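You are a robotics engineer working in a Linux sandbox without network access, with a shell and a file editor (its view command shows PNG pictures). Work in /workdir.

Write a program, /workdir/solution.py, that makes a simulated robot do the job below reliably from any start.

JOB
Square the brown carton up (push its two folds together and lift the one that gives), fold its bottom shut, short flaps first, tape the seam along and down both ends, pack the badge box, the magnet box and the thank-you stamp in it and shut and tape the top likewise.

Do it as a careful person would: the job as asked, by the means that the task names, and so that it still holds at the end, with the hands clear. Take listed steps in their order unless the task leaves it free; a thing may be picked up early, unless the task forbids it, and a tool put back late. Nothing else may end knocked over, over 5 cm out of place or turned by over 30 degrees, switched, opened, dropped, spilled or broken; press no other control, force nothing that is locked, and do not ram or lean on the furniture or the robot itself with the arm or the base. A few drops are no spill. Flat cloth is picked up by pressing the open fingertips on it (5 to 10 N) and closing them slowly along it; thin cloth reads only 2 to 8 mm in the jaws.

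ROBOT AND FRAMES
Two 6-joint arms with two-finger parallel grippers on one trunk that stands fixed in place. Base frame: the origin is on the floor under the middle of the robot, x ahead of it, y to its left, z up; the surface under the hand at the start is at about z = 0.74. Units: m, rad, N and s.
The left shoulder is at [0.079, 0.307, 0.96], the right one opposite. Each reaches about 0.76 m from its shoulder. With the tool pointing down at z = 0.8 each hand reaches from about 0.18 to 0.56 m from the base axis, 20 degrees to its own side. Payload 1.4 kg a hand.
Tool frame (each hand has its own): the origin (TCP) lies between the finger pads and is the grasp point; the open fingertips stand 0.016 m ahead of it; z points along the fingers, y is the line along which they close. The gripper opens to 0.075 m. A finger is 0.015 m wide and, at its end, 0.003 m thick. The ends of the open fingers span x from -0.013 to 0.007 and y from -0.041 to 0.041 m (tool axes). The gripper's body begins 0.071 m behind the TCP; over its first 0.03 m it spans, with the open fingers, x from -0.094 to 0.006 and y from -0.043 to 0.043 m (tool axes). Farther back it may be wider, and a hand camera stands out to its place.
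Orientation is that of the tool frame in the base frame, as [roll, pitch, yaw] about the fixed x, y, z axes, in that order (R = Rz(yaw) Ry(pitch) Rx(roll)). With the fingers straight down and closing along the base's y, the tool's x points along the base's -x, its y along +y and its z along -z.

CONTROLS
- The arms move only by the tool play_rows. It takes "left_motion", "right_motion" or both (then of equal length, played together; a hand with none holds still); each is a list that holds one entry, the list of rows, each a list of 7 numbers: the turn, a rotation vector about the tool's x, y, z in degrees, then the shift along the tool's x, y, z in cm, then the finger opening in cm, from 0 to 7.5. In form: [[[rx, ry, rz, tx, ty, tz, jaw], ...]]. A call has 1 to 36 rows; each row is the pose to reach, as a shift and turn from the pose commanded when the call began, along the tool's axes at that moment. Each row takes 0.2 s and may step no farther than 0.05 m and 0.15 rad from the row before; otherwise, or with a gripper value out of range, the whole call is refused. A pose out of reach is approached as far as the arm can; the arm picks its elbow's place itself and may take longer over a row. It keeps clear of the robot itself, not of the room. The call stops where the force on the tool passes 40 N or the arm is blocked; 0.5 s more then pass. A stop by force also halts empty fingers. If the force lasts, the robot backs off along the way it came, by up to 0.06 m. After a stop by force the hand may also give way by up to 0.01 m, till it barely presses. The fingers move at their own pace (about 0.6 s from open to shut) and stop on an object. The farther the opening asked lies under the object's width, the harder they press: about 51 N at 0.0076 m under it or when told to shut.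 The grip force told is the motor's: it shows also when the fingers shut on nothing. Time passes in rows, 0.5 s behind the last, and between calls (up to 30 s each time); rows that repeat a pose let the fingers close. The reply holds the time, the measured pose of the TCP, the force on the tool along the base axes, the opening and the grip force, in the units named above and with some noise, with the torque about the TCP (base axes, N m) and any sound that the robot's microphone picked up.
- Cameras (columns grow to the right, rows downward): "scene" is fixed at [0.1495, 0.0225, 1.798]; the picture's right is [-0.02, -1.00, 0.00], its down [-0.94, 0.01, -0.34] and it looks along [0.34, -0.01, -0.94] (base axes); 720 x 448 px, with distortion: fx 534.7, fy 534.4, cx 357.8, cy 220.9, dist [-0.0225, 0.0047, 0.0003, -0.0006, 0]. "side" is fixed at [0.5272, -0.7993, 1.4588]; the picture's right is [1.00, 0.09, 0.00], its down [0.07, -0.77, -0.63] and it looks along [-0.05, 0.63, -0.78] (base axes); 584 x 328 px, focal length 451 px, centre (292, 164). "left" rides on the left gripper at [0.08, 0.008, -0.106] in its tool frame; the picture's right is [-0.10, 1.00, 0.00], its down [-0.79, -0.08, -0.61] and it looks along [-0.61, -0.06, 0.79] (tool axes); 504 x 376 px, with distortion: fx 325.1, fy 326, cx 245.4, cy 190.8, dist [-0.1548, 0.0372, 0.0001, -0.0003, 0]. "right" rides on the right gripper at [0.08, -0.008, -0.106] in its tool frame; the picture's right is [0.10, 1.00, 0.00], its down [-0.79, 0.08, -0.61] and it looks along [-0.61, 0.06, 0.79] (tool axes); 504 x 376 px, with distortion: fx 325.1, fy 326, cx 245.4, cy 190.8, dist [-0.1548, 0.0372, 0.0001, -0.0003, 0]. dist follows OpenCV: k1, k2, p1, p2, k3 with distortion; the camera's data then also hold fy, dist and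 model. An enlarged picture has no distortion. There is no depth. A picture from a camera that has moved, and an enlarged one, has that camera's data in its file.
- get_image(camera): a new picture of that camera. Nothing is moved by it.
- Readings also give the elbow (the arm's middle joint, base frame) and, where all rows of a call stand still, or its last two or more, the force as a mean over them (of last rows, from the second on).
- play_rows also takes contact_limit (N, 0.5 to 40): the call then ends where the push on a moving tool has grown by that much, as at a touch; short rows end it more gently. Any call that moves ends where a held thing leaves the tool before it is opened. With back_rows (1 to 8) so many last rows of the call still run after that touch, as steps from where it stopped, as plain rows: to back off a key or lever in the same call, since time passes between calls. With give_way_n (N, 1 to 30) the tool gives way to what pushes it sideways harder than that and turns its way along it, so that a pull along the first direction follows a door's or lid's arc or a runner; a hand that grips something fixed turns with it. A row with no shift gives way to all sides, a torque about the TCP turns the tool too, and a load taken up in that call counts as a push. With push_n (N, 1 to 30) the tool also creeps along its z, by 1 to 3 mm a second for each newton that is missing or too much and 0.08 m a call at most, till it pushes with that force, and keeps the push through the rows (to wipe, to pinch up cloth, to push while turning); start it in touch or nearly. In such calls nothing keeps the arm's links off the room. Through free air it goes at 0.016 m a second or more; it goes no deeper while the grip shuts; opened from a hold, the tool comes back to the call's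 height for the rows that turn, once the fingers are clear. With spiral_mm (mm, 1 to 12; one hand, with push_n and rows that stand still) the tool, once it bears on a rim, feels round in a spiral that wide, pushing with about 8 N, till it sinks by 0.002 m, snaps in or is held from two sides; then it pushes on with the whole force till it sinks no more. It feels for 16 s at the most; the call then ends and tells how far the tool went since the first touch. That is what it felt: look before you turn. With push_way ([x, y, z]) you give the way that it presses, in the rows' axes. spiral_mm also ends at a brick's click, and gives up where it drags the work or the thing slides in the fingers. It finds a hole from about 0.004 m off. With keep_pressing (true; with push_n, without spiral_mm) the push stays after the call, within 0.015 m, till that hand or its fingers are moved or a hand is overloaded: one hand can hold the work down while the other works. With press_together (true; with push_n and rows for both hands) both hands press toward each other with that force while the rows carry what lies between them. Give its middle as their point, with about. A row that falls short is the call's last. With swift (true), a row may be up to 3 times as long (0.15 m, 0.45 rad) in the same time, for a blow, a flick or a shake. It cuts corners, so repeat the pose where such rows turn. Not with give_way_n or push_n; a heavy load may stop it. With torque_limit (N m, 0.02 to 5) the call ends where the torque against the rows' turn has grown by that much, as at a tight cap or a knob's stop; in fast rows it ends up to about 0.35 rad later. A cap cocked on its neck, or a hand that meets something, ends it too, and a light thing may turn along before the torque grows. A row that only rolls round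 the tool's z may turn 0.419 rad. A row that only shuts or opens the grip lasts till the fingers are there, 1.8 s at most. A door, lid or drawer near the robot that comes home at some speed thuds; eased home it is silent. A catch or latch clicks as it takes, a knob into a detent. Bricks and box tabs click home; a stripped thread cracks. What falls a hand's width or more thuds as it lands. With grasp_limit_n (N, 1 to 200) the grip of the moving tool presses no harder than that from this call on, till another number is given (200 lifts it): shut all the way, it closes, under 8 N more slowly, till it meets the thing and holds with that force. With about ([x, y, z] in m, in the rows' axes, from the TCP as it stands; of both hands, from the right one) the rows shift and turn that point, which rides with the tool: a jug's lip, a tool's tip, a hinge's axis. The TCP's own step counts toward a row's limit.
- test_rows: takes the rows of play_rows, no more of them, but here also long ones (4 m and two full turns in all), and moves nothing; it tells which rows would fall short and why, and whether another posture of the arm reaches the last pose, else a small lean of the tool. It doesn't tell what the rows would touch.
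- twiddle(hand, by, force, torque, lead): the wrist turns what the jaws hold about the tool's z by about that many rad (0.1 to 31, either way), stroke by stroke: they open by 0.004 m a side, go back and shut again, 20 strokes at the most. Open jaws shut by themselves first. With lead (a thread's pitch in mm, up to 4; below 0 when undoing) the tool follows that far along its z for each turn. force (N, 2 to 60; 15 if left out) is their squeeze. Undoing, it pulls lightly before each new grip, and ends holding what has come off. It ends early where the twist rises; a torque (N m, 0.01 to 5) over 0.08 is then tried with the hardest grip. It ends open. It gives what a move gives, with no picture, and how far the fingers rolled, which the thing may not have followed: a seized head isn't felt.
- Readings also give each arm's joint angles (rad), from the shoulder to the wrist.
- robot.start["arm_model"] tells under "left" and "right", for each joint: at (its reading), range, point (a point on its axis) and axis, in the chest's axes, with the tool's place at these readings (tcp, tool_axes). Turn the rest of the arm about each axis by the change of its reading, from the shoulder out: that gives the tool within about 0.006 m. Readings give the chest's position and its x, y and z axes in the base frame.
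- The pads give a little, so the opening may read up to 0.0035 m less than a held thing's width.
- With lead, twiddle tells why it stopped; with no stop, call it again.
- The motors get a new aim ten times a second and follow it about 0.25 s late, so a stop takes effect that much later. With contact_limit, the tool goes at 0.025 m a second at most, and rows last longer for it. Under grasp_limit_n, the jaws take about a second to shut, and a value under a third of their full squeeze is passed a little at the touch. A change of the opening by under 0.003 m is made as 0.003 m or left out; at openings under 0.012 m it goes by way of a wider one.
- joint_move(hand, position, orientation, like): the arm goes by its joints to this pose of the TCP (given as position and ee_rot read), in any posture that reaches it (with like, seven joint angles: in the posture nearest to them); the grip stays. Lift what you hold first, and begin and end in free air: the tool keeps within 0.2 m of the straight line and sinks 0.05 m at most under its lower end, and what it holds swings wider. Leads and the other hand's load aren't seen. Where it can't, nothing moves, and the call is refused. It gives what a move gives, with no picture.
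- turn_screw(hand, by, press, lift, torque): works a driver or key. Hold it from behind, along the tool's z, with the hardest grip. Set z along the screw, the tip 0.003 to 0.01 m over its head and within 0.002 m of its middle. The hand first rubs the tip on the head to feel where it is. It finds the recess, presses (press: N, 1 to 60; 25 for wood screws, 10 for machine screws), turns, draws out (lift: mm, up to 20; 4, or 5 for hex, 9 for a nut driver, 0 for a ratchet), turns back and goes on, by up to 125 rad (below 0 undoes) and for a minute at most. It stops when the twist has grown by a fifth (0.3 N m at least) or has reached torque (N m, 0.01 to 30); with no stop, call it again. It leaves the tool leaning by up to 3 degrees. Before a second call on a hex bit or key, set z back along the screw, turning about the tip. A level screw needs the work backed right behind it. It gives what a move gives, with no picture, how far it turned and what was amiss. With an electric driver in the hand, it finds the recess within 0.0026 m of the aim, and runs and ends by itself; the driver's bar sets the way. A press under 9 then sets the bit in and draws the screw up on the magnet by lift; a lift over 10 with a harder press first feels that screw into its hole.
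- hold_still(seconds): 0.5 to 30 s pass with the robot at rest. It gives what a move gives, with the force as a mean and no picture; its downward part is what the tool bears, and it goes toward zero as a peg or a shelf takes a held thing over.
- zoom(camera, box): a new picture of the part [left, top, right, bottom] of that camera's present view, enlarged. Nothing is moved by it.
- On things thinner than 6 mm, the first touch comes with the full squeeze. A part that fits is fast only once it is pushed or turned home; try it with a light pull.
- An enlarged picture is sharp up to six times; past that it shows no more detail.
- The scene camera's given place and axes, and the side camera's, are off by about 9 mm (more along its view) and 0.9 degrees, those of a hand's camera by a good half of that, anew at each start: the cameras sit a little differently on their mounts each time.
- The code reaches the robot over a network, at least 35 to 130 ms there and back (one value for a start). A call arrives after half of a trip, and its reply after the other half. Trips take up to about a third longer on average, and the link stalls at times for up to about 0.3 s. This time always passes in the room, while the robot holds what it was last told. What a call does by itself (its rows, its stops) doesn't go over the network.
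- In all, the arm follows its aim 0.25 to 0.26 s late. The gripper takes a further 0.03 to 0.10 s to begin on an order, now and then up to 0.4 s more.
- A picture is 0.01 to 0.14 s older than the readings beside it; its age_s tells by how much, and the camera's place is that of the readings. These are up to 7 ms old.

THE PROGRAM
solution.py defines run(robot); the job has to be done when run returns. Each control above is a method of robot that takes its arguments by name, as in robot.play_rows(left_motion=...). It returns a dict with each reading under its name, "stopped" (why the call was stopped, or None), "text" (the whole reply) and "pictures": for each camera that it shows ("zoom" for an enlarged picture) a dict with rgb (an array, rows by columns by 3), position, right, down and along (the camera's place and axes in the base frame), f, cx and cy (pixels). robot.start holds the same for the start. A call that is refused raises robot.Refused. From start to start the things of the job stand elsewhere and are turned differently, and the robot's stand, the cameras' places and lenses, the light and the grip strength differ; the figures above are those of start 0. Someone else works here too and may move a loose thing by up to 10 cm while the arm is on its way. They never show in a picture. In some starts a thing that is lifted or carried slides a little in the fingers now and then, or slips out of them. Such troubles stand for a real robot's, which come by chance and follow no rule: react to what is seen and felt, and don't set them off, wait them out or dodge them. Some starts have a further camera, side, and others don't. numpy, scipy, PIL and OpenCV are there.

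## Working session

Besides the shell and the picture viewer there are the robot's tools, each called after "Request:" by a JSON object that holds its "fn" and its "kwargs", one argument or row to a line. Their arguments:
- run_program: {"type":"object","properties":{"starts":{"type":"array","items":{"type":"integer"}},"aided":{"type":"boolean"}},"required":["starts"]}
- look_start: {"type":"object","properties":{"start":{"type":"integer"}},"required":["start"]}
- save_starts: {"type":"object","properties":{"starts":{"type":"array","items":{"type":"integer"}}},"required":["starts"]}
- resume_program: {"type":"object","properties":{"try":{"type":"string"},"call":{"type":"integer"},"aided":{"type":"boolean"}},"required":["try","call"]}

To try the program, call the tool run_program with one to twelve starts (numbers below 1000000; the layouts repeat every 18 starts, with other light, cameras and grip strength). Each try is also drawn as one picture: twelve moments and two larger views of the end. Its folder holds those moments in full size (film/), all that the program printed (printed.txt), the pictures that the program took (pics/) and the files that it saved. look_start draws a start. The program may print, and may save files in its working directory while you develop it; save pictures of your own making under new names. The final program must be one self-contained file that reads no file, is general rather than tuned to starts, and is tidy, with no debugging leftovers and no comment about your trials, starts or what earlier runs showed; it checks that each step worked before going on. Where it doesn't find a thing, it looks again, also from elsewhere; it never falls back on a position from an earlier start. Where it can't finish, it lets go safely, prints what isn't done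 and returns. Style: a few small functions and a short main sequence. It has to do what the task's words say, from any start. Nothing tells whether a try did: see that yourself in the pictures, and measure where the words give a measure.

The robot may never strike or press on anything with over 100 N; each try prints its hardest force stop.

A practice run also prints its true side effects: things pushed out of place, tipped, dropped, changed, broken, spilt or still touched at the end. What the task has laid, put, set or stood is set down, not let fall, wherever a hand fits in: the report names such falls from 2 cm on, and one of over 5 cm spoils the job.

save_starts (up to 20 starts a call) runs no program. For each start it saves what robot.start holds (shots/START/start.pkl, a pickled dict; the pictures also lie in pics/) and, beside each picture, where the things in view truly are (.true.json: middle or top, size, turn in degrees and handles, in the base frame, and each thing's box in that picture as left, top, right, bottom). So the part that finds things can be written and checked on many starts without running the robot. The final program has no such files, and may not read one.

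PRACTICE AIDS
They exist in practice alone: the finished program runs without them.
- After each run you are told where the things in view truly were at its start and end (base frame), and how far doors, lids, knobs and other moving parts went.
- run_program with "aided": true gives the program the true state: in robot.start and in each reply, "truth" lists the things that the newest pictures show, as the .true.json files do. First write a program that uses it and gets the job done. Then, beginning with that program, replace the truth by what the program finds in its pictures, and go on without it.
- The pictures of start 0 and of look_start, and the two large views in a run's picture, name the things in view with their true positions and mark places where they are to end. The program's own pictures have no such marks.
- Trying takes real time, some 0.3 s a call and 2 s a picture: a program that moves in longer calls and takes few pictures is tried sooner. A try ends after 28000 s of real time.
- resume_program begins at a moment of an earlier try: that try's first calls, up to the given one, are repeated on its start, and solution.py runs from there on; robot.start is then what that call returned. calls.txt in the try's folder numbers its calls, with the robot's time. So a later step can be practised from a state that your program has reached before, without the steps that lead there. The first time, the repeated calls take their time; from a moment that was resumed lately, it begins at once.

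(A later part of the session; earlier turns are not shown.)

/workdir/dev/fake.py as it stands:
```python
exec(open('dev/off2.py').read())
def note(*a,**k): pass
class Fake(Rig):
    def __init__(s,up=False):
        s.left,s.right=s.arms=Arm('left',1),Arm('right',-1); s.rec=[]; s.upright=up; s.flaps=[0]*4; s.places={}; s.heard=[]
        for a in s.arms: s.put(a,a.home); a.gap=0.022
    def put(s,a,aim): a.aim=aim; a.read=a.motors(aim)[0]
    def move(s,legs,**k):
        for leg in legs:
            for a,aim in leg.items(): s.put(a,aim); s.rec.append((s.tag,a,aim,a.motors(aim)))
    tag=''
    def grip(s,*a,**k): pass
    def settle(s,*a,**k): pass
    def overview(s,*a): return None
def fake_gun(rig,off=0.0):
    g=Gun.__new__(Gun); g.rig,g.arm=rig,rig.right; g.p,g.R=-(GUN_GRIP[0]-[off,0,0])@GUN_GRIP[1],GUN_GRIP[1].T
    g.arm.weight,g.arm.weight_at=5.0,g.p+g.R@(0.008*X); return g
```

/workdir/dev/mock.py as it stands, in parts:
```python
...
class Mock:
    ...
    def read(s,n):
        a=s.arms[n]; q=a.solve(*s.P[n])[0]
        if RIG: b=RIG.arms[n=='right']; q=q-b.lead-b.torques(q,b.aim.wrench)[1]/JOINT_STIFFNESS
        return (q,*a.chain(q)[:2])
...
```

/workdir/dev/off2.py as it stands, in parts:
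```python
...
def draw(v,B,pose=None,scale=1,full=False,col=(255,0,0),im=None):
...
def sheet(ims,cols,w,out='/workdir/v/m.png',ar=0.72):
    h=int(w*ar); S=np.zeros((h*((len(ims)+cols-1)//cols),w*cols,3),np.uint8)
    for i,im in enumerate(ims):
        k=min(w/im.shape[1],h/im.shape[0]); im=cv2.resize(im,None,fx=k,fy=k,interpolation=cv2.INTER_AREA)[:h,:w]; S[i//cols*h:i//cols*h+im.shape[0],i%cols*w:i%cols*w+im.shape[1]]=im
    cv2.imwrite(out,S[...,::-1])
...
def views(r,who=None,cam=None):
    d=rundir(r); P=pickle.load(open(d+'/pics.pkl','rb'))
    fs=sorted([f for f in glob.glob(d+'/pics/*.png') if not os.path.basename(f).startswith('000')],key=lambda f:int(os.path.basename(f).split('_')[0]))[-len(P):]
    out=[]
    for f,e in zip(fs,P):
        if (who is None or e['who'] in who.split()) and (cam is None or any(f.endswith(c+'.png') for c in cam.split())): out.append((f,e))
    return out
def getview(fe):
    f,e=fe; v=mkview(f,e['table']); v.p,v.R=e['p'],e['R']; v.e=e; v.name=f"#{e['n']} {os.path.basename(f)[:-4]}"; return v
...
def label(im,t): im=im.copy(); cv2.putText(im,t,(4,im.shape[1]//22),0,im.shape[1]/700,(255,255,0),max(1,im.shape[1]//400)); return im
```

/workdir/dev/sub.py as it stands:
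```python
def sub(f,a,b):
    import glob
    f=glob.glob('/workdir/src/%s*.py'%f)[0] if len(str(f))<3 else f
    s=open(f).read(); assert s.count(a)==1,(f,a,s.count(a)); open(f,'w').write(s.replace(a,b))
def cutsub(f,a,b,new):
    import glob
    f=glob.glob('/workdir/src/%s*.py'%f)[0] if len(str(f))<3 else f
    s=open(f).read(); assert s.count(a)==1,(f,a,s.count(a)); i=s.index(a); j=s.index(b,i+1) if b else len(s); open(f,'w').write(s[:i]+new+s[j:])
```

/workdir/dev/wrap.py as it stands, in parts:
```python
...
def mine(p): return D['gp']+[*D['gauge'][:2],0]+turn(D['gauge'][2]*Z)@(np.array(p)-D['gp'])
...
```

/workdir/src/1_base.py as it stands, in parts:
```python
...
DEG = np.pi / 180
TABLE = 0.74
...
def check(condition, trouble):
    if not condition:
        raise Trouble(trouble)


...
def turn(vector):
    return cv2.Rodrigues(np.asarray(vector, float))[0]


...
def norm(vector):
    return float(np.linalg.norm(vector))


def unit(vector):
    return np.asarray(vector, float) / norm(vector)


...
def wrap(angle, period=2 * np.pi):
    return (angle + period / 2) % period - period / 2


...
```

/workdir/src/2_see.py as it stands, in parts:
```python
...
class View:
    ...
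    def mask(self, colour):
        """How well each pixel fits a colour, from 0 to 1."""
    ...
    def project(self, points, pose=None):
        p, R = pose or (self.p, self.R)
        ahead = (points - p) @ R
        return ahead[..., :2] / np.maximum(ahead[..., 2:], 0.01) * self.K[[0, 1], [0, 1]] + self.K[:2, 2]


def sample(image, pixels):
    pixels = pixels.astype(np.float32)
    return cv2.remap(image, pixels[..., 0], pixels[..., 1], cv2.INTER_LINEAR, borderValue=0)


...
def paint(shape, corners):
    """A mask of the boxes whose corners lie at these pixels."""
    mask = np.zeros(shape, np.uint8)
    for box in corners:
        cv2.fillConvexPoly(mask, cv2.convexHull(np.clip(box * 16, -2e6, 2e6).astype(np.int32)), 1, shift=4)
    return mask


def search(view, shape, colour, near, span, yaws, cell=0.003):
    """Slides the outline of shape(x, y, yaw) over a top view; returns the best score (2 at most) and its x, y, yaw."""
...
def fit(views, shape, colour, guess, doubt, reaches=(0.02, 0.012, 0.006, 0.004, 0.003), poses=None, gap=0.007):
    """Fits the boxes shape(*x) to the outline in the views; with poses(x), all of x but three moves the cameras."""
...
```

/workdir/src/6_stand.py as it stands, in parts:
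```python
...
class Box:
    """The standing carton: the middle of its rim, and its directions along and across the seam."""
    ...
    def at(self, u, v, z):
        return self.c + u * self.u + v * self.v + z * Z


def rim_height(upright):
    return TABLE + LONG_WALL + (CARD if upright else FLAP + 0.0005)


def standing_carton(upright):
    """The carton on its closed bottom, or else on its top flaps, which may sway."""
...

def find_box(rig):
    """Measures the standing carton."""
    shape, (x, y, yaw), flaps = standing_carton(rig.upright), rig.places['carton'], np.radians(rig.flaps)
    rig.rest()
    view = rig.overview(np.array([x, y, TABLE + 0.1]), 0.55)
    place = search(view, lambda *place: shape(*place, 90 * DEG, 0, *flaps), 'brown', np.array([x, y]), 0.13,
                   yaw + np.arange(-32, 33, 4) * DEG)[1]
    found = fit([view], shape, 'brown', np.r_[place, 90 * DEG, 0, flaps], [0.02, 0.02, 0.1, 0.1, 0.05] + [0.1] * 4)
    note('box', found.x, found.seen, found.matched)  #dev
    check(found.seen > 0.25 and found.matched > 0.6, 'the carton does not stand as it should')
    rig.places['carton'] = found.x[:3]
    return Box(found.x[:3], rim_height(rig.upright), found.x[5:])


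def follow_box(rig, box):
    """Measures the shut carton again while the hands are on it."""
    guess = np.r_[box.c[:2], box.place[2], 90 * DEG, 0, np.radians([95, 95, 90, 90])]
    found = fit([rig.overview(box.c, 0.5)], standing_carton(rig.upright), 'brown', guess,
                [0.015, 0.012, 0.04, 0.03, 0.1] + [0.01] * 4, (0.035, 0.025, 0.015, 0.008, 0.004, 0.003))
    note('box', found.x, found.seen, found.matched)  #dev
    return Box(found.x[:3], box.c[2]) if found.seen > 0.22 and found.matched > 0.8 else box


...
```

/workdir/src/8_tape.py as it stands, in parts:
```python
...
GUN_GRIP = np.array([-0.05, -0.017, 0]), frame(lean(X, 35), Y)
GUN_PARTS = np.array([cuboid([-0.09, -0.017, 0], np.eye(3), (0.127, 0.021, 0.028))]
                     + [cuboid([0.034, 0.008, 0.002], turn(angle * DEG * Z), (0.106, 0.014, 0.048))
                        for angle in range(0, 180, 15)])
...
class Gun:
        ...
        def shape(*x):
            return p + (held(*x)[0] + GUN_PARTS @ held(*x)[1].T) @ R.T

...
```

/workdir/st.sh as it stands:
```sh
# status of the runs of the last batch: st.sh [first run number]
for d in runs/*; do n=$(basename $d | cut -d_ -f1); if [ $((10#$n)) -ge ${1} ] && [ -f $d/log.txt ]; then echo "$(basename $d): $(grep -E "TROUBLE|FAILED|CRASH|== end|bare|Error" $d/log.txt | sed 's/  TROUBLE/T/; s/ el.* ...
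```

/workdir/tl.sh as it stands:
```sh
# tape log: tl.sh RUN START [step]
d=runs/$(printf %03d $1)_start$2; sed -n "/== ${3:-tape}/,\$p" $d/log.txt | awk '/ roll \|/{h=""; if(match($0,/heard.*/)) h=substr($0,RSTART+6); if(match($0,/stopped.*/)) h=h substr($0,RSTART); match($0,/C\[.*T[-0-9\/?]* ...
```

```bash
cd /workdir && ./tl.sh 90 2 fold_long | sed -n '1,/== tape/p' | grep "long \|TROUBLE\|box" | cut -c1-90 | tr '\n' ';' | sed 's/true C[^B]*//g; s/  */ /g'; echo; ./tl.sh 90 2 tape | sed -n '1,/TROUBLE/p' | grep -v "^#[0-9]* [-0-9]* 13 7.0" | sed 's/ |[lr]\[[^|]*F\[[^]]*\] g[0-9]*//2' | cut -c1-120
```

```text
 box [362 -29] [20 89 0 102 101 0 -6] 0.89 0.95 B107/107/-1/-6; box [358 -33] [17 89 0 102 98 0 -6] 0.91 0.95 B105/105/-1/-6; long 18 0.35 22 61; long 40 0.3 40 57; long 58 0.31 54 57; long 72 0.35 75 59; long 92 0.32 90 60; box [358 -36] [18 88 0 98 92 45 -4] 0.87 0.89 B97/97/43/-5; long 18 0.35 23 65; long 41 0.3 36 50; long 54 0.38 43 40; long 61 0.54 49 30; long 67 0.72 59 19; long 77 0.83 75 11; long 92 0.86 104 9; TROUBLE fold_long_flaps a long flap did not fold; box [354 -20] [18 87 1 101 92 46 13] 0.91 0.96 B97/97/43/19; box [358 -30] [17 87 1 100 92 46 17] 0.96 0.99 B97/97/43/19; long 18 0.35 46 85; long 64 0.3 73 86; long 91 0.3 91 74; box [351 -10] [18 88 0 101 92 49 17] 0.93 0.97 B97/97/47/19; box [358 -32] [16 87 1 100 92 49 17] 0.94 0.98 B97/97/47/19; long 18 0.35 35 67; long 53 0.3 60 69; long 78 0.3 80 70; long 92 0.3 89 68;
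== tape #211 343s C[358 -32 866] az15 B97/97/47/46
  item tape gun [455 -494] err [-3 -2] 1
  box [358 -33] [15 87 1 97 92 49 47] 0.94 0.96 true C[358 -32 866] az15 B97/97/47/46
#221 362s hold_flaps |l[314 -47 1003] e[-6 -4 -4]1d F[-1 3 -2] g75 C[358 -32 866] az15 B97/97/47/46
#222 363s hold_flaps |l[315 -44 964] e[-5 -1 -3]1d F[2 -2 2] g75 C[358 -32 866] az15 B97/97/47/47
#223 368s hold_flaps |l[317 -37 918] e[-3 6 -4]1d F[-1 -1 18] g75 C[358 -31 866] az15 B97/97/90/90
  box [357 -32] [15 88 2 95 95 90 90] 0.8 0.98 true C[358 -31 866] az15 B97/97/90/90
  held [-5.  -0.3 -2.3 -0.1  8.7 -0.1] 0.21 0.7
#227 376s far_wall |l[317 -37 918] e[-2 6 -4]1d F[0 -1 20] g75 C[358 -31 866] az15 B97/97/90/90
#228 90 13 2 T [86 -32 16] R[87 3 15] al 61 C[358 -31 866] 15 
#229 381s far_wall |l[317 -36 918] e[-2 6 -4]1d F[0 0 18] g75 C[358 -31 866] az15 B97/97/90/90
#230 136 -60 0.0 T [130 -29 -60] R[135 4 -61] al 78 C[357 -31 866] 15 
#231 126 -60 2 T [124 -29 -61] R[128 5 -62] al 77  
#232 126 -60 5 T [124 -30 -61] R[127 4 -63] al 77  
#233 126 -48 5 T [125 -28 -48] R[126 4 -49] al 77  
#234 126 -36 5 T [125 -34 -34] R[127 0 -36] al 74  
#235 126 -24 5 T [125 -34 -21] R[127 -2 -23] al 70  
#236 126 -13 5 T [124 -33 -10] R[127 -2 -13] al 67  
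#237 129 -8 0.0 T [130 -30 -3] R[129 2 -6] al 65  
#238 129 26 0.0 T [131 -31 35] R[131 2 32] al 60  
#239 100 24 0.0 T [100 -33 29] R[97 1 26] al 61  
#240 100 13 2.5 T [96 -33 16] R[95 1 13] al 62  
#241 100 13 2.5 T [97 -34 15] R[98 -1 13] al 62  
#242 100 13 10.0 T [98 -35 15] R[101 -1 15] al 61  
#243 88 13 10.0 T [94 -38 16] R[93 -3 15] al 59 C[357 -32 866] 15 
#244 75 13 10.0 T [81 -39 16] R[81 -4 15] al 59  
#245 404s leave_flaps |l[321 -37 934] e[2 6 -2]1d F[-1 1 0] g75 C[357 -32 866] az15 B97/97/73/90
#246 406s leave_flaps |l[344 192 998] e[3 2 -4]2d F[-2 0 -2] g75 C[355 31 866] az-16 B97/97/42/90
  box [354 -13] [16 90 -2 95 95 90 90] 0.03 0.32 true C[355 31 866] az-16 B97/97/42/90
#248 62 13 10.0 T [93 -56 16] R[64 0 13] al 60 C[355 31 866] -16 
#249 49 13 8.9 T [82 -64 16] R[51 -1 14] al 60  
#250 37 13 7.7 T [73 -71 17] R[39 -2 14] al 59  
  TROUBLE tape the roller does not follow the carton
```

```bash
cd /workdir && grep -h "  held" runs/090_start*/log.txt;  sed -n '/== tape/,$p' runs/090_start17/log.txt | grep -v "pic \|rest\|back_off" | sed 's/ el.* az/ az/; s/ W.*B/ B/' | cut -c1-200 | head -40; cat > /tmp/a.py <<'E'
exec(open('dev/off2.py').read())
ims=[]
for st in (0,1,2,17):
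    for f in views(f'90:{st}','measure')[:2]:
        v=getview(f); p,R=v.e['arms'][1]; gp,gR=-GUN_GRIP[0]@GUN_GRIP[1],GUN_GRIP[1].T
        ims.append(label(draw(v,p+(gp+GUN_PARTS@gR.T)@R.T),f'{st} {v.name}'))
sheet(ims,4,400,ar=0.65)
E
python3 /tmp/a.py
```

```text
  held [-0.5  0.9  4.7  0.4 -0.1  0.2] 0.49 0.7
  held [-7.4  0.1  3.2  0.2 -1.5  0. ] 0.24 0.7
  held [ 4.4  0.   3.5  0.1  1.4 -0. ] 0.45 0.92
  held [8.1 0.1 1.9 0.  1.5 0. ] 0.45 0.85
  held [0. 0. 0. 0. 0. 0.] 0.0 0.0
  held [-1.7 -0.   1.9  0.1 -3.3  0. ] 0.04 0.86
  held [-5.  -0.3 -2.3 -0.1  8.7 -0.1] 0.21 0.7
  held [12.1  0.2  4.4  0.9 -0.5 -0. ] 0.23 0.98
  held [14.7  0.2  3.7  1.2 -0.1 -0. ] 0.32 0.94
== tape #228 364s C[362 -34 866] az17 B97/97/46/46 T0/0/1/0
#231 370s views_around |r[356 -364 1040] e[38 0 -10]8d F[-2 -1 -2] g0 C[362 -34 866] az17 B97/97/46/46 T0/0/1/0
#233 372s views_around |r[347 -146 1034] e[42 12 -11]11d F[-2 -1 -2] g0 C[362 -34 866] az17 B97/97/46/46 T0/0/1/0
#235 374s views_around |r[352 -239 1079] e[-3 1 0]1d F[2 1 1] g0 C[362 -34 866] az17 B97/97/46/46 T0/0/1/0
#237 377s views_around |r[339 -513 1058] e[10 -2 -3]2d F[-3 1 -3] g0 C[362 -34 866] az17 B97/97/46/46 T0/0/1/0
#239 379s reach_for |r[318 -548 833] e[-4 6 -5]2d F[1 -2 0] g74 C[362 -34 866] az17 B97/97/46/46 T0/0/1/0
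  item tape gun [423 -548] err [5 2] 1
#241 382s reach_for |r[377 -556 753] e[-3 3 -3]1d F[0 -1 1] g74 C[362 -34 866] az17 B97/97/46/46 T0/0/1/0
#242 383s __init__ |r[378 -557 753] e[-2 3 -3]1d F[-1 0 3] g22 C[362 -34 866] az17 B97/97/46/46 T0/0/1/0
#243 385s lay_tape |r[402 -577 856] e[21 -17 -51]7d F[0 0 -2] g0 C[362 -34 866] az17 B97/97/46/46 T0/0/1/0 stopped:stopped in row 6 (right hand): the held thing left the tool; the commanded pose is no
#244 386s lay_tape |r[410 -583 862] e[8 -5 5]3d F[-1 -1 -2] g0 C[362 -34 866] az17 B97/97/46/46 T0/0/1/0
#245 387s withdraw |r[426 -592 876] e[15 -9 13]5d F[0 0 -1] g0 C[362 -34 866] az17 B97/97/46/46 T0/0/1/0
#246 389s withdraw |l[282 382 1077] e[5 1 -10]2d F[0 -1 -2] g75 |r[420 -592 925] e[22 -11 27]8d F[0 0 -1] g0 C[362 -34 866] az17 B97/97/46/46 T0/0/1/0
#247 390s withdraw |l[281 381 1077] e[5 1 -10]2d F[0 -1 -3] g75 |r[416 -590 1019] e[18 -10 34]9d F[1 0 -2] g0 C[362 -34 866] az17 B97/97/46/46 T0/0/1/0
#248 391s put_back |l[282 381 1077] e[5 1 -10]2d F[-1 -1 -3] g75 |r[396 -567 927] e[15 -7 20]5d F[0 0 1] g0 C[362 -34 866] az17 B97/97/46/46 T0/0/1/0
#249 394s put_back |l[282 381 1077] e[5 1 -10]2d F[-1 -1 -1] g75 |r[400 -571 806] e[19 -11 19]6d F[0 0 1] g0 C[362 -34 866] az17 B97/97/46/46 T0/0/1/0
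#250 395s put_back |l[282 381 1077] e[5 1 -9]2d F[-1 -1 -3] g75 |r[401 -572 780] e[20 -12 21]6d F[0 0 1] g0 C[362 -34 866] az17 B97/97/46/46 T0/0/1/0
#251 396s put_back |l[282 382 1077] e[5 1 -9]2d F[-1 -1 -2] g75 |r[385 -565 757] e[5 -6 1]2d F[1 0 1] g0 C[362 -34 866] az17 B97/97/46/46 T0/0/1/0
#252 398s let_go |l[282 382 1077] e[5 1 -9]2d F[0 -1 -2] g75 |r[385 -561 756] e[4 -2 0]1d F[1 0 1] g50 C[362 -34 866] az17 B97/97/46/46 T0/0/1/0
#253 399s let_go |l[282 382 1078] e[5 1 -9]2d F[-1 -1 -2] g75 |r[388 -564 838] e[8 -5 1]2d F[1 1 -2] g50 C[362 -34 866] az17 B97/97/46/46 T0/0/1/0
  TROUBLE tape stopped in row 6 (right hand): the held thing left the tool; the commanded pose is now the measured one
#255 402s withdraw |l[287 382 1069] e[6 0 -9]2d F[0 -1 2] g75 |r[383 -559 833] e[1 1 -2]0d F[-2 2 -1] g74 C[362 -34 866] az17 B97/97/46/46 T0/0/1/0
#256 403s withdraw |l[290 389 1110] e[16 7 -6]2d F[-1 -2 -3] g75 |r[373 -559 869] e[1 0 -2]0d F[1 0 -1] g74 C[362 -34 866] az17 B97/97/46/46 T0/0/1/0
#257 405s withdraw |l[289 389 1110] e[15 7 -6]2d F[-1 -1 -2] g75 |r[373 -558 984] e[1 0 0]1d F[0 0 -1] g74 C[362 -34 866] az17 B97/97/46/46 T0/0/1/0
#260 409s reach_for |r[320 -547 833] e[-3 5 -5]2d F[0 0 2] g74 C[362 -34 866] az17 B97/97/46/46 T0/0/1/0
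  item tape gun [425 -586] err [3 3] 2
#262 410s reach_for |r[329 -611 837] e[1 -1 0]0d F[-2 3 0] g74 C[362 -34 866] az17 B97/97/46/46 T0/0/1/0
  item tape gun [423 -586] err [1 2] 1
#264 413s reach_for |r[382 -604 754] e[-1 2 -2]1d F[-1 -1 1] g74 C[362 -34 866] az17 B97/97/46/46 T0/0/1/0
#265 414s __init__ |r[382 -604 753] e[0 2 -2]1d F[-2 0 4] g22 C[362 -34 866] az17 B97/97/46/46 T0/0/1/0
#266 417s lay_tape |r[387 -610 906] e[4 -4 0]1d F[0 0 -5] g22 C[362 -34 866] az17 B97/97/46/46 T0/0/1/0
  box [364 -36] [17 88 0 95 92 45 47] 0.87 0.98 true C[362 -34 866] az17 B97/97/46/46 T0/0/1/0
#269 423s hold_flaps |l[322 -45 1004] e[-4 2 -2]2d F[-2 3 -2] g75 C[362 -34 866] az17 B97/97/46/46 T0/0/1/0
#270 424s hold_flaps |l[324 -47 963] e[-2 0 -3]1d F[2 -3 1] g75 C[362 -34 866] az17 B97/97/46/47 T0/0/1/0
#271 429s hold_flaps |l[322 -42 918] e[-4 5 -4]1d F[-1 -1 19] g75 C[362 -32 866] az17 B97/97/90/90 T0/0/2/0
  box [363 -34] [17 88 3 95 95 90 90] 0.85 0.99 true C[362 -32 866] az17 B97/97/90/90 T0/0/2/0
#273 435s lay_tape |l[322 -42 918] e[-3 5 -4]1d F[0 -1 19] g75 |r[403 -106 1168] e[3 0 2]1d F[-2 0 -6] g22 C[362 -32 866] az17 B97/97/90/90 T0/0/2/0
  held [0. 0. 0. 0. 0. 0.] 0.0 0.0
#275 437s withdraw |l[329 -47 936] e[6 -5 17]3d F[-1 1 2] g75 |r[405 -107 1170] e[2 -1 2]1d F[-2 0 -5] g22 C[362 -32 866] az17 B97/97/78/77 T0/0/2/0
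#276 438s withdraw |l[316 -34 957] e[5 -3 7]2d F[1 0 -2] g75 |r[400 -122 1199] e[0 1 2]1d F[-2 2 -7] g22 C[353 -26 866] az12 B97/97/57/62 T0/0/2/0
```

View /workdir/v/m.png

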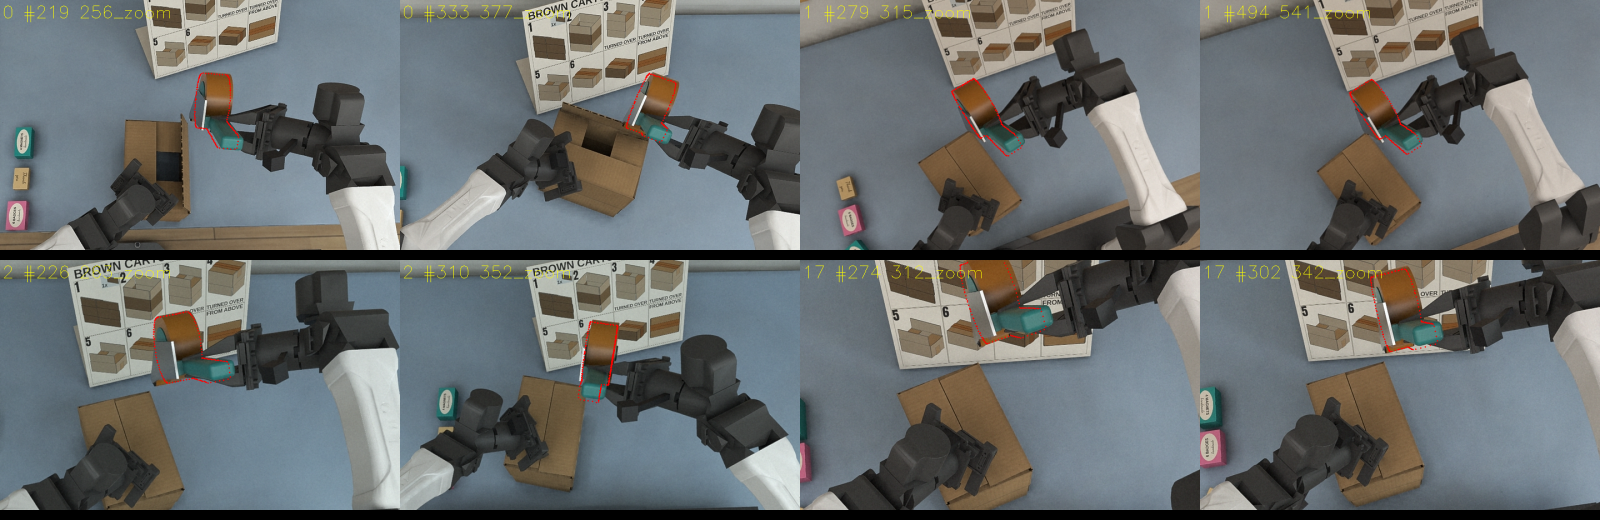

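```bash
cd /workdir && for s in 0 1 2; do grep "  gun " runs/090_start$s/log.txt | sed 's/.*in hand //; s/ roller true.*//' | awk '{gsub(/[\[\]]/,""); k=int($1/3)" "int($3/3)" "int($5/1.5); if(k!=l) printf "%d:[%s] ", NR,$0; l=k} END{print ""}' | sed 's/  */ /g' | cut -c1-700; done; grep -h "stopped" runs/090_start1/log.txt | sed 's/.*stopped:/ /' | sort | uniq -c; cat > /tmp/a.py <<'E'
exec(open('dev/off2.py').read())
def tb(e):
    T=e['T']; g,gp=e['gauge']; G=turn(g[2]*Z); mine=lambda p: gp+[*g[:2],0]+G@(np.array(p)-gp)
    C=mine((np.array(T['c right wall']['pivot'])+T['c left wall']['pivot'])/2); u=G@unit(next(T[k]['axis'] for k in('c front top flap','c back top flap','c front bottom flap') if k in T)); up=C[2]<0.83
    return C,wrap(np.arctan2(u[1],u[0]),np.pi),up,[T.get(f'c {w} {"top" if up else "bottom"} flap',{}).get('now',-99) for w in('left','right','front','back')]
for st in (0,1,2,3,17):
    last=None
    for f in views(f'90:{st}','find_box'):
        e=f[1]; C,yaw,up,fl=tb(e)
        key=(up,tuple(np.round(np.array(fl)/10)))
        if key==last or abs(yaw)>0.6 or abs(C[0]-0.37)>0.05: continue
        last=key; v=getview(f); box=Box(np.r_[C[:2],yaw],rim_height(up)); shape=standing_carton(up)
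        ev=v.mask('brown')-v.mask('table'); flaps=np.radians([95 if fl[0]>45 else 0]*2+[45,45]); t0=time.time()
        for k in (2,3,2):
            A=np.arange(-15,96,5); sc=[]
            for a in A:
                flaps[k]=a*DEG; sc.append((paint(ev.shape,v.project(shape(*C[:2],yaw,90*DEG,0,*flaps)))*ev).sum())
            flaps[k]=A[np.argmax(sc)]*DEG
        U,W=np.meshgrid(np.arange(0.055,0.095,0.002),np.arange(-0.015,0.015,0.002)); tl=np.median(v.light[v.mask('table')>0.9])
        L=[(round(float(np.median(sample(v.light,v.project(box.at(s*U[...,None],W[...,None],-0.008))))/tl),2),round(float(np.median(sample(v.warm,v.project(box.at(s*U[...,None],W[...,None],-0.008))))),2)) for s in(1,-1)]
        print(st,e['n'],'up' if up else '  ',np.round(fl).astype(int),np.round(flaps[2:]/DEG),L,round(time.time()-t0,2))
E
python3 /tmp/a.py
```

```text
1:[-1 1 -4 -0.9 -0.1 1.7] 5:[-1 1 -2 -0.9 0.4 0.4] 6:[-2 1 -3 -0.8 0.5 -0.2] 29:[1 0 -6 0.8 -0.1 0.3] 32:[1 -1 -5 0.2 -0.2 0. ] 33:[1 -1 -6 0.8 0.2 -0. ] 44:[1 -1 -5 -0.7 0.2 0.9] 45:[1 -1 -6 -1.5 0.4 0.4] 46:[1 0 -5 -1.3 0.4 0.3] 50:[2 0 -6 -1.1 0.7 1.2] 72:[8 3 -1 0.5 1.8 1.4] 
1:[-2 -1 -4 0.4 -0.5 -1.2] 2:[-2 -3 -8 0.5 -0.4 -0.8] 6:[-2 0 -5 -0.2 -0.3 -0.5] 13:[-3 0 -5 0.2 -0.4 -0.4] 14:[-2 0 -4 -1. -0.1 0.3] 15:[-2 -1 -6 -0.6 0. -0.3] 17:[-1 -3 -5 -0.1 -0.3 -0.8] 18:[-1 -1 -6 -0. -0.3 -0.7] 20:[0 -1 -5 -0.9 -0.5 -0.7] 33:[-3 -2 -3 -0.6 -0.5 -0.4] 34:[-2 -2 -3 -0.6 -0.5 -0.9] 38:[-4 -1 -4 -0.5 0.2 -0. ] 40:[-6 -1 -3 -0. 0.2 0.2] 43:[-5 0 -3 -0.2 0.6 0.2] 46:[-6 0 -3 -0.1 0.6 0.7] 47:[-5 0 -3 -0.2 0.5 0.2] 48:[-6 0 -3 0.2 0. -0.1] 49:[-4 0 -3 -0.7 0.1 -0.6] 50:[-4 1 -2 -0.8 0.1 -0.1] 52:[-4 0 -4 -1. -0.5 -0.1] 53:[-4 -3 -7 -1.5 -0.4 -0.5] 57:[-4 -1 -4 -2. -0.3 -0.4] 64:[-5 0 -7 -0.4 -0. -0.1] 68:[-2 0 -6 1.1 -0.6 -0.1] 69:[-2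 0 -5 0.3 -0.4 -0.5] 71:[-3 -1 -5 0.6 -0.
1:[3 2 6 0.1 -8.4 0.1] 2:[3 -1 4 -0.8 -8.4 -0.2] 3:[3 0 6 -0.5 -8.6 -0.4] 4:[2 1 6 -1.9 -8.2 -0.4] 5:[3 1 5 -0.2 -7.9 -0. ] 8:[2 2 6 0.4 -7.8 -0.4] 9:[3 2 5 -0.9 -7.9 0.1] 10:[2 2 5 0. -8.1 0.1] 11:[3 3 6 -1.1 -8. 0.4] 43:[4 3 9 -0.7 -8.6 0.1] 47:[3 3 8 -1.2 -8.2 0.2] 48:[4 3 9 -0.8 -8.3 -0.1] 52:[-13 2 -1 -1.3 0.6 0.2] 56:[-14 0 -3 -2. 0.9 -0.3] 57:[-14 0 -2 -2.3 1.1 -0.7] 59:[-14 0 -3 -0.9 0.8 -0.5] 60:[-13 1 -2 -2. 0.7 -0.1] 73:[-15 0 -2 -1.4 1.4 -0.7] 74:[-15 0 -3 -1.4 1.3 -1. ] 75:[-13 0 -2 -0.5 0.9 -1.1] 78:[-14 0 -3 -2.3 0.6 0.4] 79:[-14 1 -2 -0.7 0.9 0. ] 89:[-11 -2 -2 -1.1 0.8 -1.3] 93:[-12 -2 -2 -1. 0.7 -1.4] 155:[-15 2 -2 -3.1 0.3 0.1] 161:[-16 1 -3 -2.1 0.6 -0.9] 
      1  stopped in row 2 (left hand): the held thing left the tool; the commanded pose is now the measured one
      2  stopped in row 2 (right hand): the held thing left the tool; the commanded pose is now the measured one
0 164    [ 0  0  0 -5] [ 5. -5.] [(0.44, 0.68), (0.42, 0.09)] 0.03
0 174    [104 104   0  -5] [ 5. -5.] [(0.75, 0.79), (0.72, 0.79)] 0.03
0 194    [96 96 42 -4] [45. -5.] [(0.63, 0.8), (0.71, 0.79)] 0.03
0 213    [95 94 42 19] [45. 10.] [(0.61, 0.8), (0.7, 0.79)] 0.03
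1 198    [ 0  0  0 -6] [  5. -10.] [(0.47, 0.68), (0.34, 0.13)] 0.03
1 210    [106 106   0  -6] [  5. -10.] [(0.76, 0.8), (0.72, 0.81)] 0.03
1 219    [101 102   0  -6] [  5. -10.] [(0.75, 0.8), (0.77, 0.8)] 0.03
1 229    [96 98 46 -5] [ 50. -10.] [(0.63, 0.82), (0.69, 0.79)] 0.03
1 273    [96 98 46 46] [50. 45.] [(0.56, 0.82), (0.64, 0.79)] 0.03
1 349    [96 98 90 90] [95. 90.] [(0.7, 1.55), (0.77, 1.39)] 0.03
1 374 up [0 0 1 1] [5. 0.] [(0.46, 0.74), (0.38, 0.82)] 0.03
1 462 up [97 98  0  0] [90.  0.] [(0.77, 0.8), (0.77, 0.79)] 0.03
1 473 up [97 98 45  0] [55.  0.] [(0.64, 0.82), (0.66, 0.8)] 0.03
1 488 up [97 98 45 46] [55. 40.] [(0.58, 0.82), (0.62, 0.78)] 0.03
1 554 up [98 98 90 90] [85. 65.] [(0.68, 1.55), (0.73, 1.43)] 0.03
2 130    [ 0  0  0 -6] [ 5. -5.] [(0.47, 0.69), (0.44, 0.1)] 0.03
2 140    [107 107  -1  -6] [ 0. -5.] [(0.77, 0.78), (0.71, 0.8)] 0.03
2 149    [105 105  -1  -6] [ 0. -5.] [(0.77, 0.79), (0.75, 0.81)] 0.03
2 159    [97 97 43 -5] [45. -5.] [(0.63, 0.81), (0.72, 0.79)] 0.03
2 176    [97 97 43 19] [45. 15.] [(0.62, 0.81), (0.71, 0.79)] 0.03
2 194    [97 97 47 19] [50. 15.] [(0.61, 0.81), (0.69, 0.78)] 0.03
2 220    [97 97 47 46] [50. 45.] [(0.55, 0.82), (0.63, 0.78)] 0.03
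2 304    [97 97 43 53] [45. 55.] [(0.53, 0.82), (0.62, 0.78)] 0.03
2 440    [97 97 90 88] [95. 80.] [(0.67, 1.56), (0.86, 0.76)] 0.03
3 155    [ 0  0  0 -4] [10. -5.] [(0.47, 0.73), (0.47, 0.04)] 0.03
3 174    [102 102   0  -4] [ 5. -5.] [(0.75, 0.8), (0.78, 0.81)] 0.03
3 185    [93 93 45 -4] [50. -5.] [(0.61, 0.83), (0.76, 0.78)] 0.03
17 155    [ 0  0  0 -5] [10. -5.] [(0.45, 0.72), (0.45, 0.06)] 0.03
17 167    [107 107   0  -5] [ 5. -5.] [(0.75, 0.8), (0.7, 0.83)] 0.04
17 176    [101 101   0  -5] [ 5. -5.] [(0.72, 0.81), (0.77, 0.8)] 0.03
17 187    [97 97 19 -4] [20. -5.] [(0.66, 0.83), (0.76, 0.79)] 0.03
17 212    [97 97 19 18] [20. 15.] [(0.64, 0.82), (0.75, 0.79)] 0.03
17 221    [97 97 46 18] [50. 15.] [(0.55, 0.84), (0.68, 0.79)] 0.03
17 268    [97 97 46 46] [50. 45.] [(0.51, 0.85), (0.65, 0.79)] 0.03
```

```bash
cd /workdir && cat > dev/tb.py <<'E'
def tb(e):
    T=e['T']; g,gp=e['gauge']; G=turn(g[2]*Z); mine=lambda p: gp+[*g[:2],0]+G@(np.array(p)-gp)
    C=mine((np.array(T['c right wall']['pivot'])+T['c left wall']['pivot'])/2); u=G@unit(next(T[k]['axis'] for k in('c front top flap','c back top flap','c front bottom flap') if k in T)); up=C[2]<0.83
    return C,wrap(np.arctan2(u[1],u[0]),np.pi),up,[T.get(f'c {w} {"top" if up else "bottom"} flap',{}).get('now',-99) for w in('left','right','front','back')]
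E
cat > /tmp/a.py <<'E'
exec(open('dev/off2.py').read()); exec(open('dev/tb.py').read())
from itertools import product
for st in (0,1,2,3,17):
    last=None; out=[]
    for f in views(f'90:{st}','find_box'):
        e=f[1]; C,yaw,up,fl=tb(e)
        key=(up,tuple(np.round(np.array(fl)/10)),round(yaw*5))
        if key==last: continue
        last=key; v=getview(f); shape=standing_carton(up); short=[95*DEG if fl[0]>45 else 0]*2; t0=time.time()
        place=search(v,lambda *p:shape(*p,90*DEG,0,*short,0.5,0.5),'brown',C[:2]+[0.01,-0.01],0.13,yaw+0.03+np.arange(-32,33,4)*DEG)[1]
        ev=v.mask('brown')-v.mask('table')
        fits=[fit([v],shape,'brown',np.r_[place,90*DEG,0,short,l],[0.02,0.02,0.1,0.1,0.05,0.1,0.1,0.3,0.3]) for l in product(np.radians([5,45,88]),repeat=2)]
        F=max(fits,key=lambda F:F.seen); G=max(fits,key=lambda F:(paint(ev.shape,v.project(shape(*F.x)))*ev).sum())
        d=lambda F:f"{np.round(F.x[7:]/DEG).astype(int)} e{np.round(1000*(F.x[:2]-C[:2])).astype(int)}{wrap(F.x[2]-yaw,np.pi)/DEG:.0f} {F.seen:.2f}"
        print(st,e['n'],'up' if up else '  ',np.round(fl[2:]).astype(int),d(F),'|',d(G) if abs(F.x[7:]-G.x[7:]).max()>0.08 else '',round(time.time()-t0,1))
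E
python3 /tmp/a.py
```

```text
0 164    [ 0 -5] [ 2 -5] e[ 0 -4]0 0.91 |  0.3
0 174    [ 0 -5] [ 2 -5] e[-1 -3]0 0.93 |  0.3
0 183    [ 0 -5] [ 2 -5] e[ 0 -3]0 0.93 |  0.3
0 194    [42 -4] [43 -5] e[ 0 -3]0 0.87 |  0.3
0 213    [42 19] [44 18] e[ 0 -3]0 0.91 |  0.3
0 309    [53 14] [50 15] e[ 1 -3]0 1.00 |  0.3
0 327    [53 14] [49 15] e[ 1 -3]0 0.99 | [88 15] e[ 1 -3]0 0.99 0.3
0 361    [53 19] [49 20] e[ 0 -3]-0 0.95 |  0.3
1 198    [ 0 -6] [ 37 -12] e[-1  4]0 0.71 |  0.3
1 210    [ 0 -6] [-11  35] e[  9 -16]-0 0.58 |  0.3
1 219    [ 0 -6] [-11  35] e[  9 -16]0 0.57 |  0.3
1 229    [46 -5] [48 88] e[ 2 -3]0 0.74 | [42  6] e[ 3 -8]-5 0.44 0.3
1 273    [46 46] [48 48] e[ 2 -3]-0 0.91 |  0.3
1 349    [90 90] [88 88] e[ 2 -3]-0 0.94 |  0.3
1 374 up [1 1] [88 -2] e[1 1]0 0.81 |  0.3
1 462 up [0 0] [37 -4] e[0 3]-0 0.78 | [88 -4] e[0 3]-0 0.74 0.3
1 473 up [45  0] [45  0] e[ 1 -2]0 0.94 |  0.3
1 488 up [45 46] [46 47] e[ 2 -2]0 0.99 |  0.3
1 554 up [90 90] [62 88] e[ 2 -2]0 0.93 | [88 88] e[ 2 -2]0 0.92 0.3
2 130    [ 0 -6] [ 1 -5] e[ 0 -1]0 0.87 |  0.3
2 140    [-1 -6] [ 0 -6] e[-1 -2]-0 0.90 |  0.3
2 149    [-1 -6] [ 0 -6] e[-1 -2]-0 0.91 |  0.3
2 159    [43 -5] [44 -5] e[ 0 -2]-0 0.87 |  0.3
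2 176    [43 19] [88 88] e[ 0 -1]-1 0.95 | [45 18] e[ 0 -1]-0 0.95 0.3
2 194    [47 19] [88 88] e[ 0 -1]-0 0.95 | [48 18] e[ 0 -1]-0 0.90 0.3
2 204    [47 19] [50 18] e[0 0]-0 0.94 |  0.3
2 220    [47 46] [48 47] e[1 0]-0 0.94 |  0.3
2 304    [43 53] [44 55] e[ 1 -2]0 0.94 |  0.3
2 440    [90 88] [80 88] e[ 0 -2]0 0.94 |  0.3
3 155    [ 0 -4] [ 9 -6] e[-1  0]1 0.83 |  0.3
3 174    [ 0 -4] [ 3 -4] e[-1 -2]0 0.94 |  0.3
3 185    [45 -4] [48 -4] e[ 0 -2]0 0.97 |  0.3
17 155    [ 0 -5] [10 -7] e[1 1]0 0.71 |  0.3
17 167    [ 0 -5] [ 4 -6] e[ 1 -1]0 0.86 |  0.3
17 176    [ 0 -5] [ 8 -7] e[1 1]0 0.82 |  0.3
17 187    [19 -4] [19 -4] e[ 2 -2]0 0.84 |  0.3
17 212    [19 18] [89 88] e[ 2 -2]-0 0.94 | [19 10] e[ 2 -1]-0 0.89 0.2
17 221    [46 18] [89 78] e[ 1 -2]-0 0.92 | [45 10] e[ 1 -2]-0 0.85 0.3
17 268    [46 46] [88 88] e[ 2 -2]-0 0.90 | [45 47] e[ 2 -2]-0 0.87 0.3
```

```bash
cd /workdir && python3 - <<'E'
exec(open('dev/sub.py').read())
cutsub(6,'def find_box(rig):','def follow_box','''def find_box(rig):
    """Measures the standing carton and its flaps."""
    (x, y, yaw), shape = rig.places['carton'], standing_carton(rig.upright)
    rig.rest()
    view = rig.overview(np.array([x, y, TABLE + 0.1]), 0.55)
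    rest = np.radians([90, 0, *rig.flaps])
    guess = np.r_[search(view, lambda *place: shape(*place, *rest), 'brown', np.array([x, y]), 0.13,
                         yaw + np.arange(-32, 33, 4) * DEG)[1], rest]
    evidence = view.mask('brown') - view.mask('table')
    for flap in (7, 8, 7, 8, None):
        found = fit([view], shape, 'brown', guess, [0.02, 0.02, 0.1, 0.1, 0.05, 0.1, 0.1, 0.2, 0.2])
        guesses = [np.r_[found.x[:3], rest[:4], found.x[7:]] for _ in range(11)]
        for guess, angle in zip(guesses, range(-10, 91, 10) if flap else ()):
            guess[flap] = angle * DEG
        guess = max(guesses, key=lambda x: (paint(evidence.shape, view.project(shape(*x))) * evidence).sum())
    note('box', found.x, found.seen, found.matched)  #dev
    check(found.seen > 0.25 and found.matched > 0.6, 'the carton does not stand as it should')
    rig.places['carton'], rig.flaps[2:] = found.x[:3], found.x[7:] / DEG
    return Box(found.x[:3], rim_height(rig.upright))


''')
E
cat > /tmp/a.py <<'E'
exec(open('dev/fake.py').read()); exec(open('dev/tb.py').read())
R={}
def note(k,*a): R['a']=a
for st in (0,1,2,3,17):
    last=None; out=[]
    for f in views(f'90:{st}','find_box'):
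        e=f[1]; C,yaw,up,fl=tb(e)
        key=(up,tuple(np.round(np.array(fl)/10)),round(yaw*5))
        if key==last: continue
        last=key; v=getview(f); s=''
        for g in ([0 if a<10 else 45 if a<70 else 90 for a in fl[2:]],[45,45],[90,90]):
            rig=Fake(up); rig.overview=lambda *a:v; rig.places['carton']=np.r_[C[:2]+0.01,yaw+0.03]; rig.flaps=[95*(fl[0]>45)]*2+g
            try: find_box(rig)
            except Trouble: pass
            x,seen,_=R['a']; ok=np.abs(x[7:]/DEG-fl[2:]).max()<7 and norm(x[:2]-C[:2])<0.005
            s+=' ok' if ok else f" | {np.round(x[7:]/DEG).astype(int)} e{np.round(1000*(x[:2]-C[:2])).astype(int)}{wrap(x[2]-yaw,np.pi)/DEG:.0f} {seen:.2f}"
        if s!=' ok'*3: print(st,e['n'],'up' if up else '  ',np.round(fl[2:]).astype(int),s)
E
python3 /tmp/a.py
```

```text
0 164    [ 0 -5]  ok | [-23  57] e[  8 -26]0 0.46 | [-23  57] e[  8 -26]0 0.47
0 174    [ 0 -5]  ok ok | [-27  61] e[ 10 -26]0 0.51
0 183    [ 0 -5]  ok | [-25  59] e[  9 -26]0 0.49 | [-25  59] e[  9 -26]0 0.49
0 194    [42 -4]  ok ok | [20 61] e[  8 -26]0 0.45
0 309    [53 14]  | [62 52] e[ 16 -14]0 0.71 | [62 52] e[ 16 -14]0 0.71 ok
0 327    [53 14]  | [70 15] e[ 1 -3]0 0.99 | [70 15] e[ 1 -3]0 0.99 | [70 15] e[ 1 -3]0 0.99
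0 361    [53 19]  | [70 65] e[14 -8]-0 0.75 | [70 65] e[14 -8]-0 0.75 ok
1 198    [ 0 -6]  ok | [ 24 -12] e[-1  4]0 0.77 | [ 24 -12] e[-1  4]0 0.77
1 210    [ 0 -6]  ok | [ 22 -12] e[-1  5]-0 0.73 | [-11  25] e[  9 -16]-0 0.59
1 219    [ 0 -6]  ok | [ 21 -12] e[-1  5]0 0.72 | [-11  25] e[  9 -16]0 0.58
1 374 up [1 1]  ok | [-4  9] e[ 6 -9]0 0.64 | [-4  9] e[ 6 -9]0 0.64
1 462 up [0 0]  ok | [-6  7] e[ 6 -9]-0 0.70 | [90 -4] e[0 3]-0 0.74
1 473 up [45  0]  | [90  0] e[ 1 -3]0 0.92 | [90  8] e[ 3 -6]-2 0.64 | [90  0] e[ 1 -3]0 0.92
1 488 up [45 46]  | [90 47] e[ 2 -2]0 0.97 | [90 47] e[ 2 -2]0 0.97 | [90 47] e[ 2 -2]0 0.97
1 554 up [90 90]  | [90 73] e[ 2 -2]0 0.92 | [90 73] e[ 2 -2]0 0.92 | [90 73] e[ 2 -2]0 0.92
2 130    [ 0 -6]  ok ok | [60 90] e[ 62 -33]39 0.28
2 140    [-1 -6]  ok ok | [-10  72] e[ 16 -28]-0 0.33
2 149    [-1 -6]  ok ok | [-10  69] e[ 15 -27]-0 0.31
2 440    [90 88]  | [80 76] e[ 0 -2]0 0.92 | [80 76] e[ 0 -2]0 0.92 | [80 76] e[ 0 -2]0 0.92
3 155    [ 0 -4]  ok | [ 9 -6] e[-1  0]1 0.83 ok
3 174    [ 0 -4]  ok | [-1 33] e[  3 -13]-6 0.54 ok
17 155    [ 0 -5]  ok | [10 -7] e[1 1]0 0.71 | [90 70] e[189  12]-34 0.12
17 167    [ 0 -5]  ok ok | [-4 38] e[  5 -15]-7 0.51
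17 176    [ 0 -5]  ok | [ 9 -7] e[1 1]0 0.82 | [ 9 -7] e[1 1]0 0.82
```

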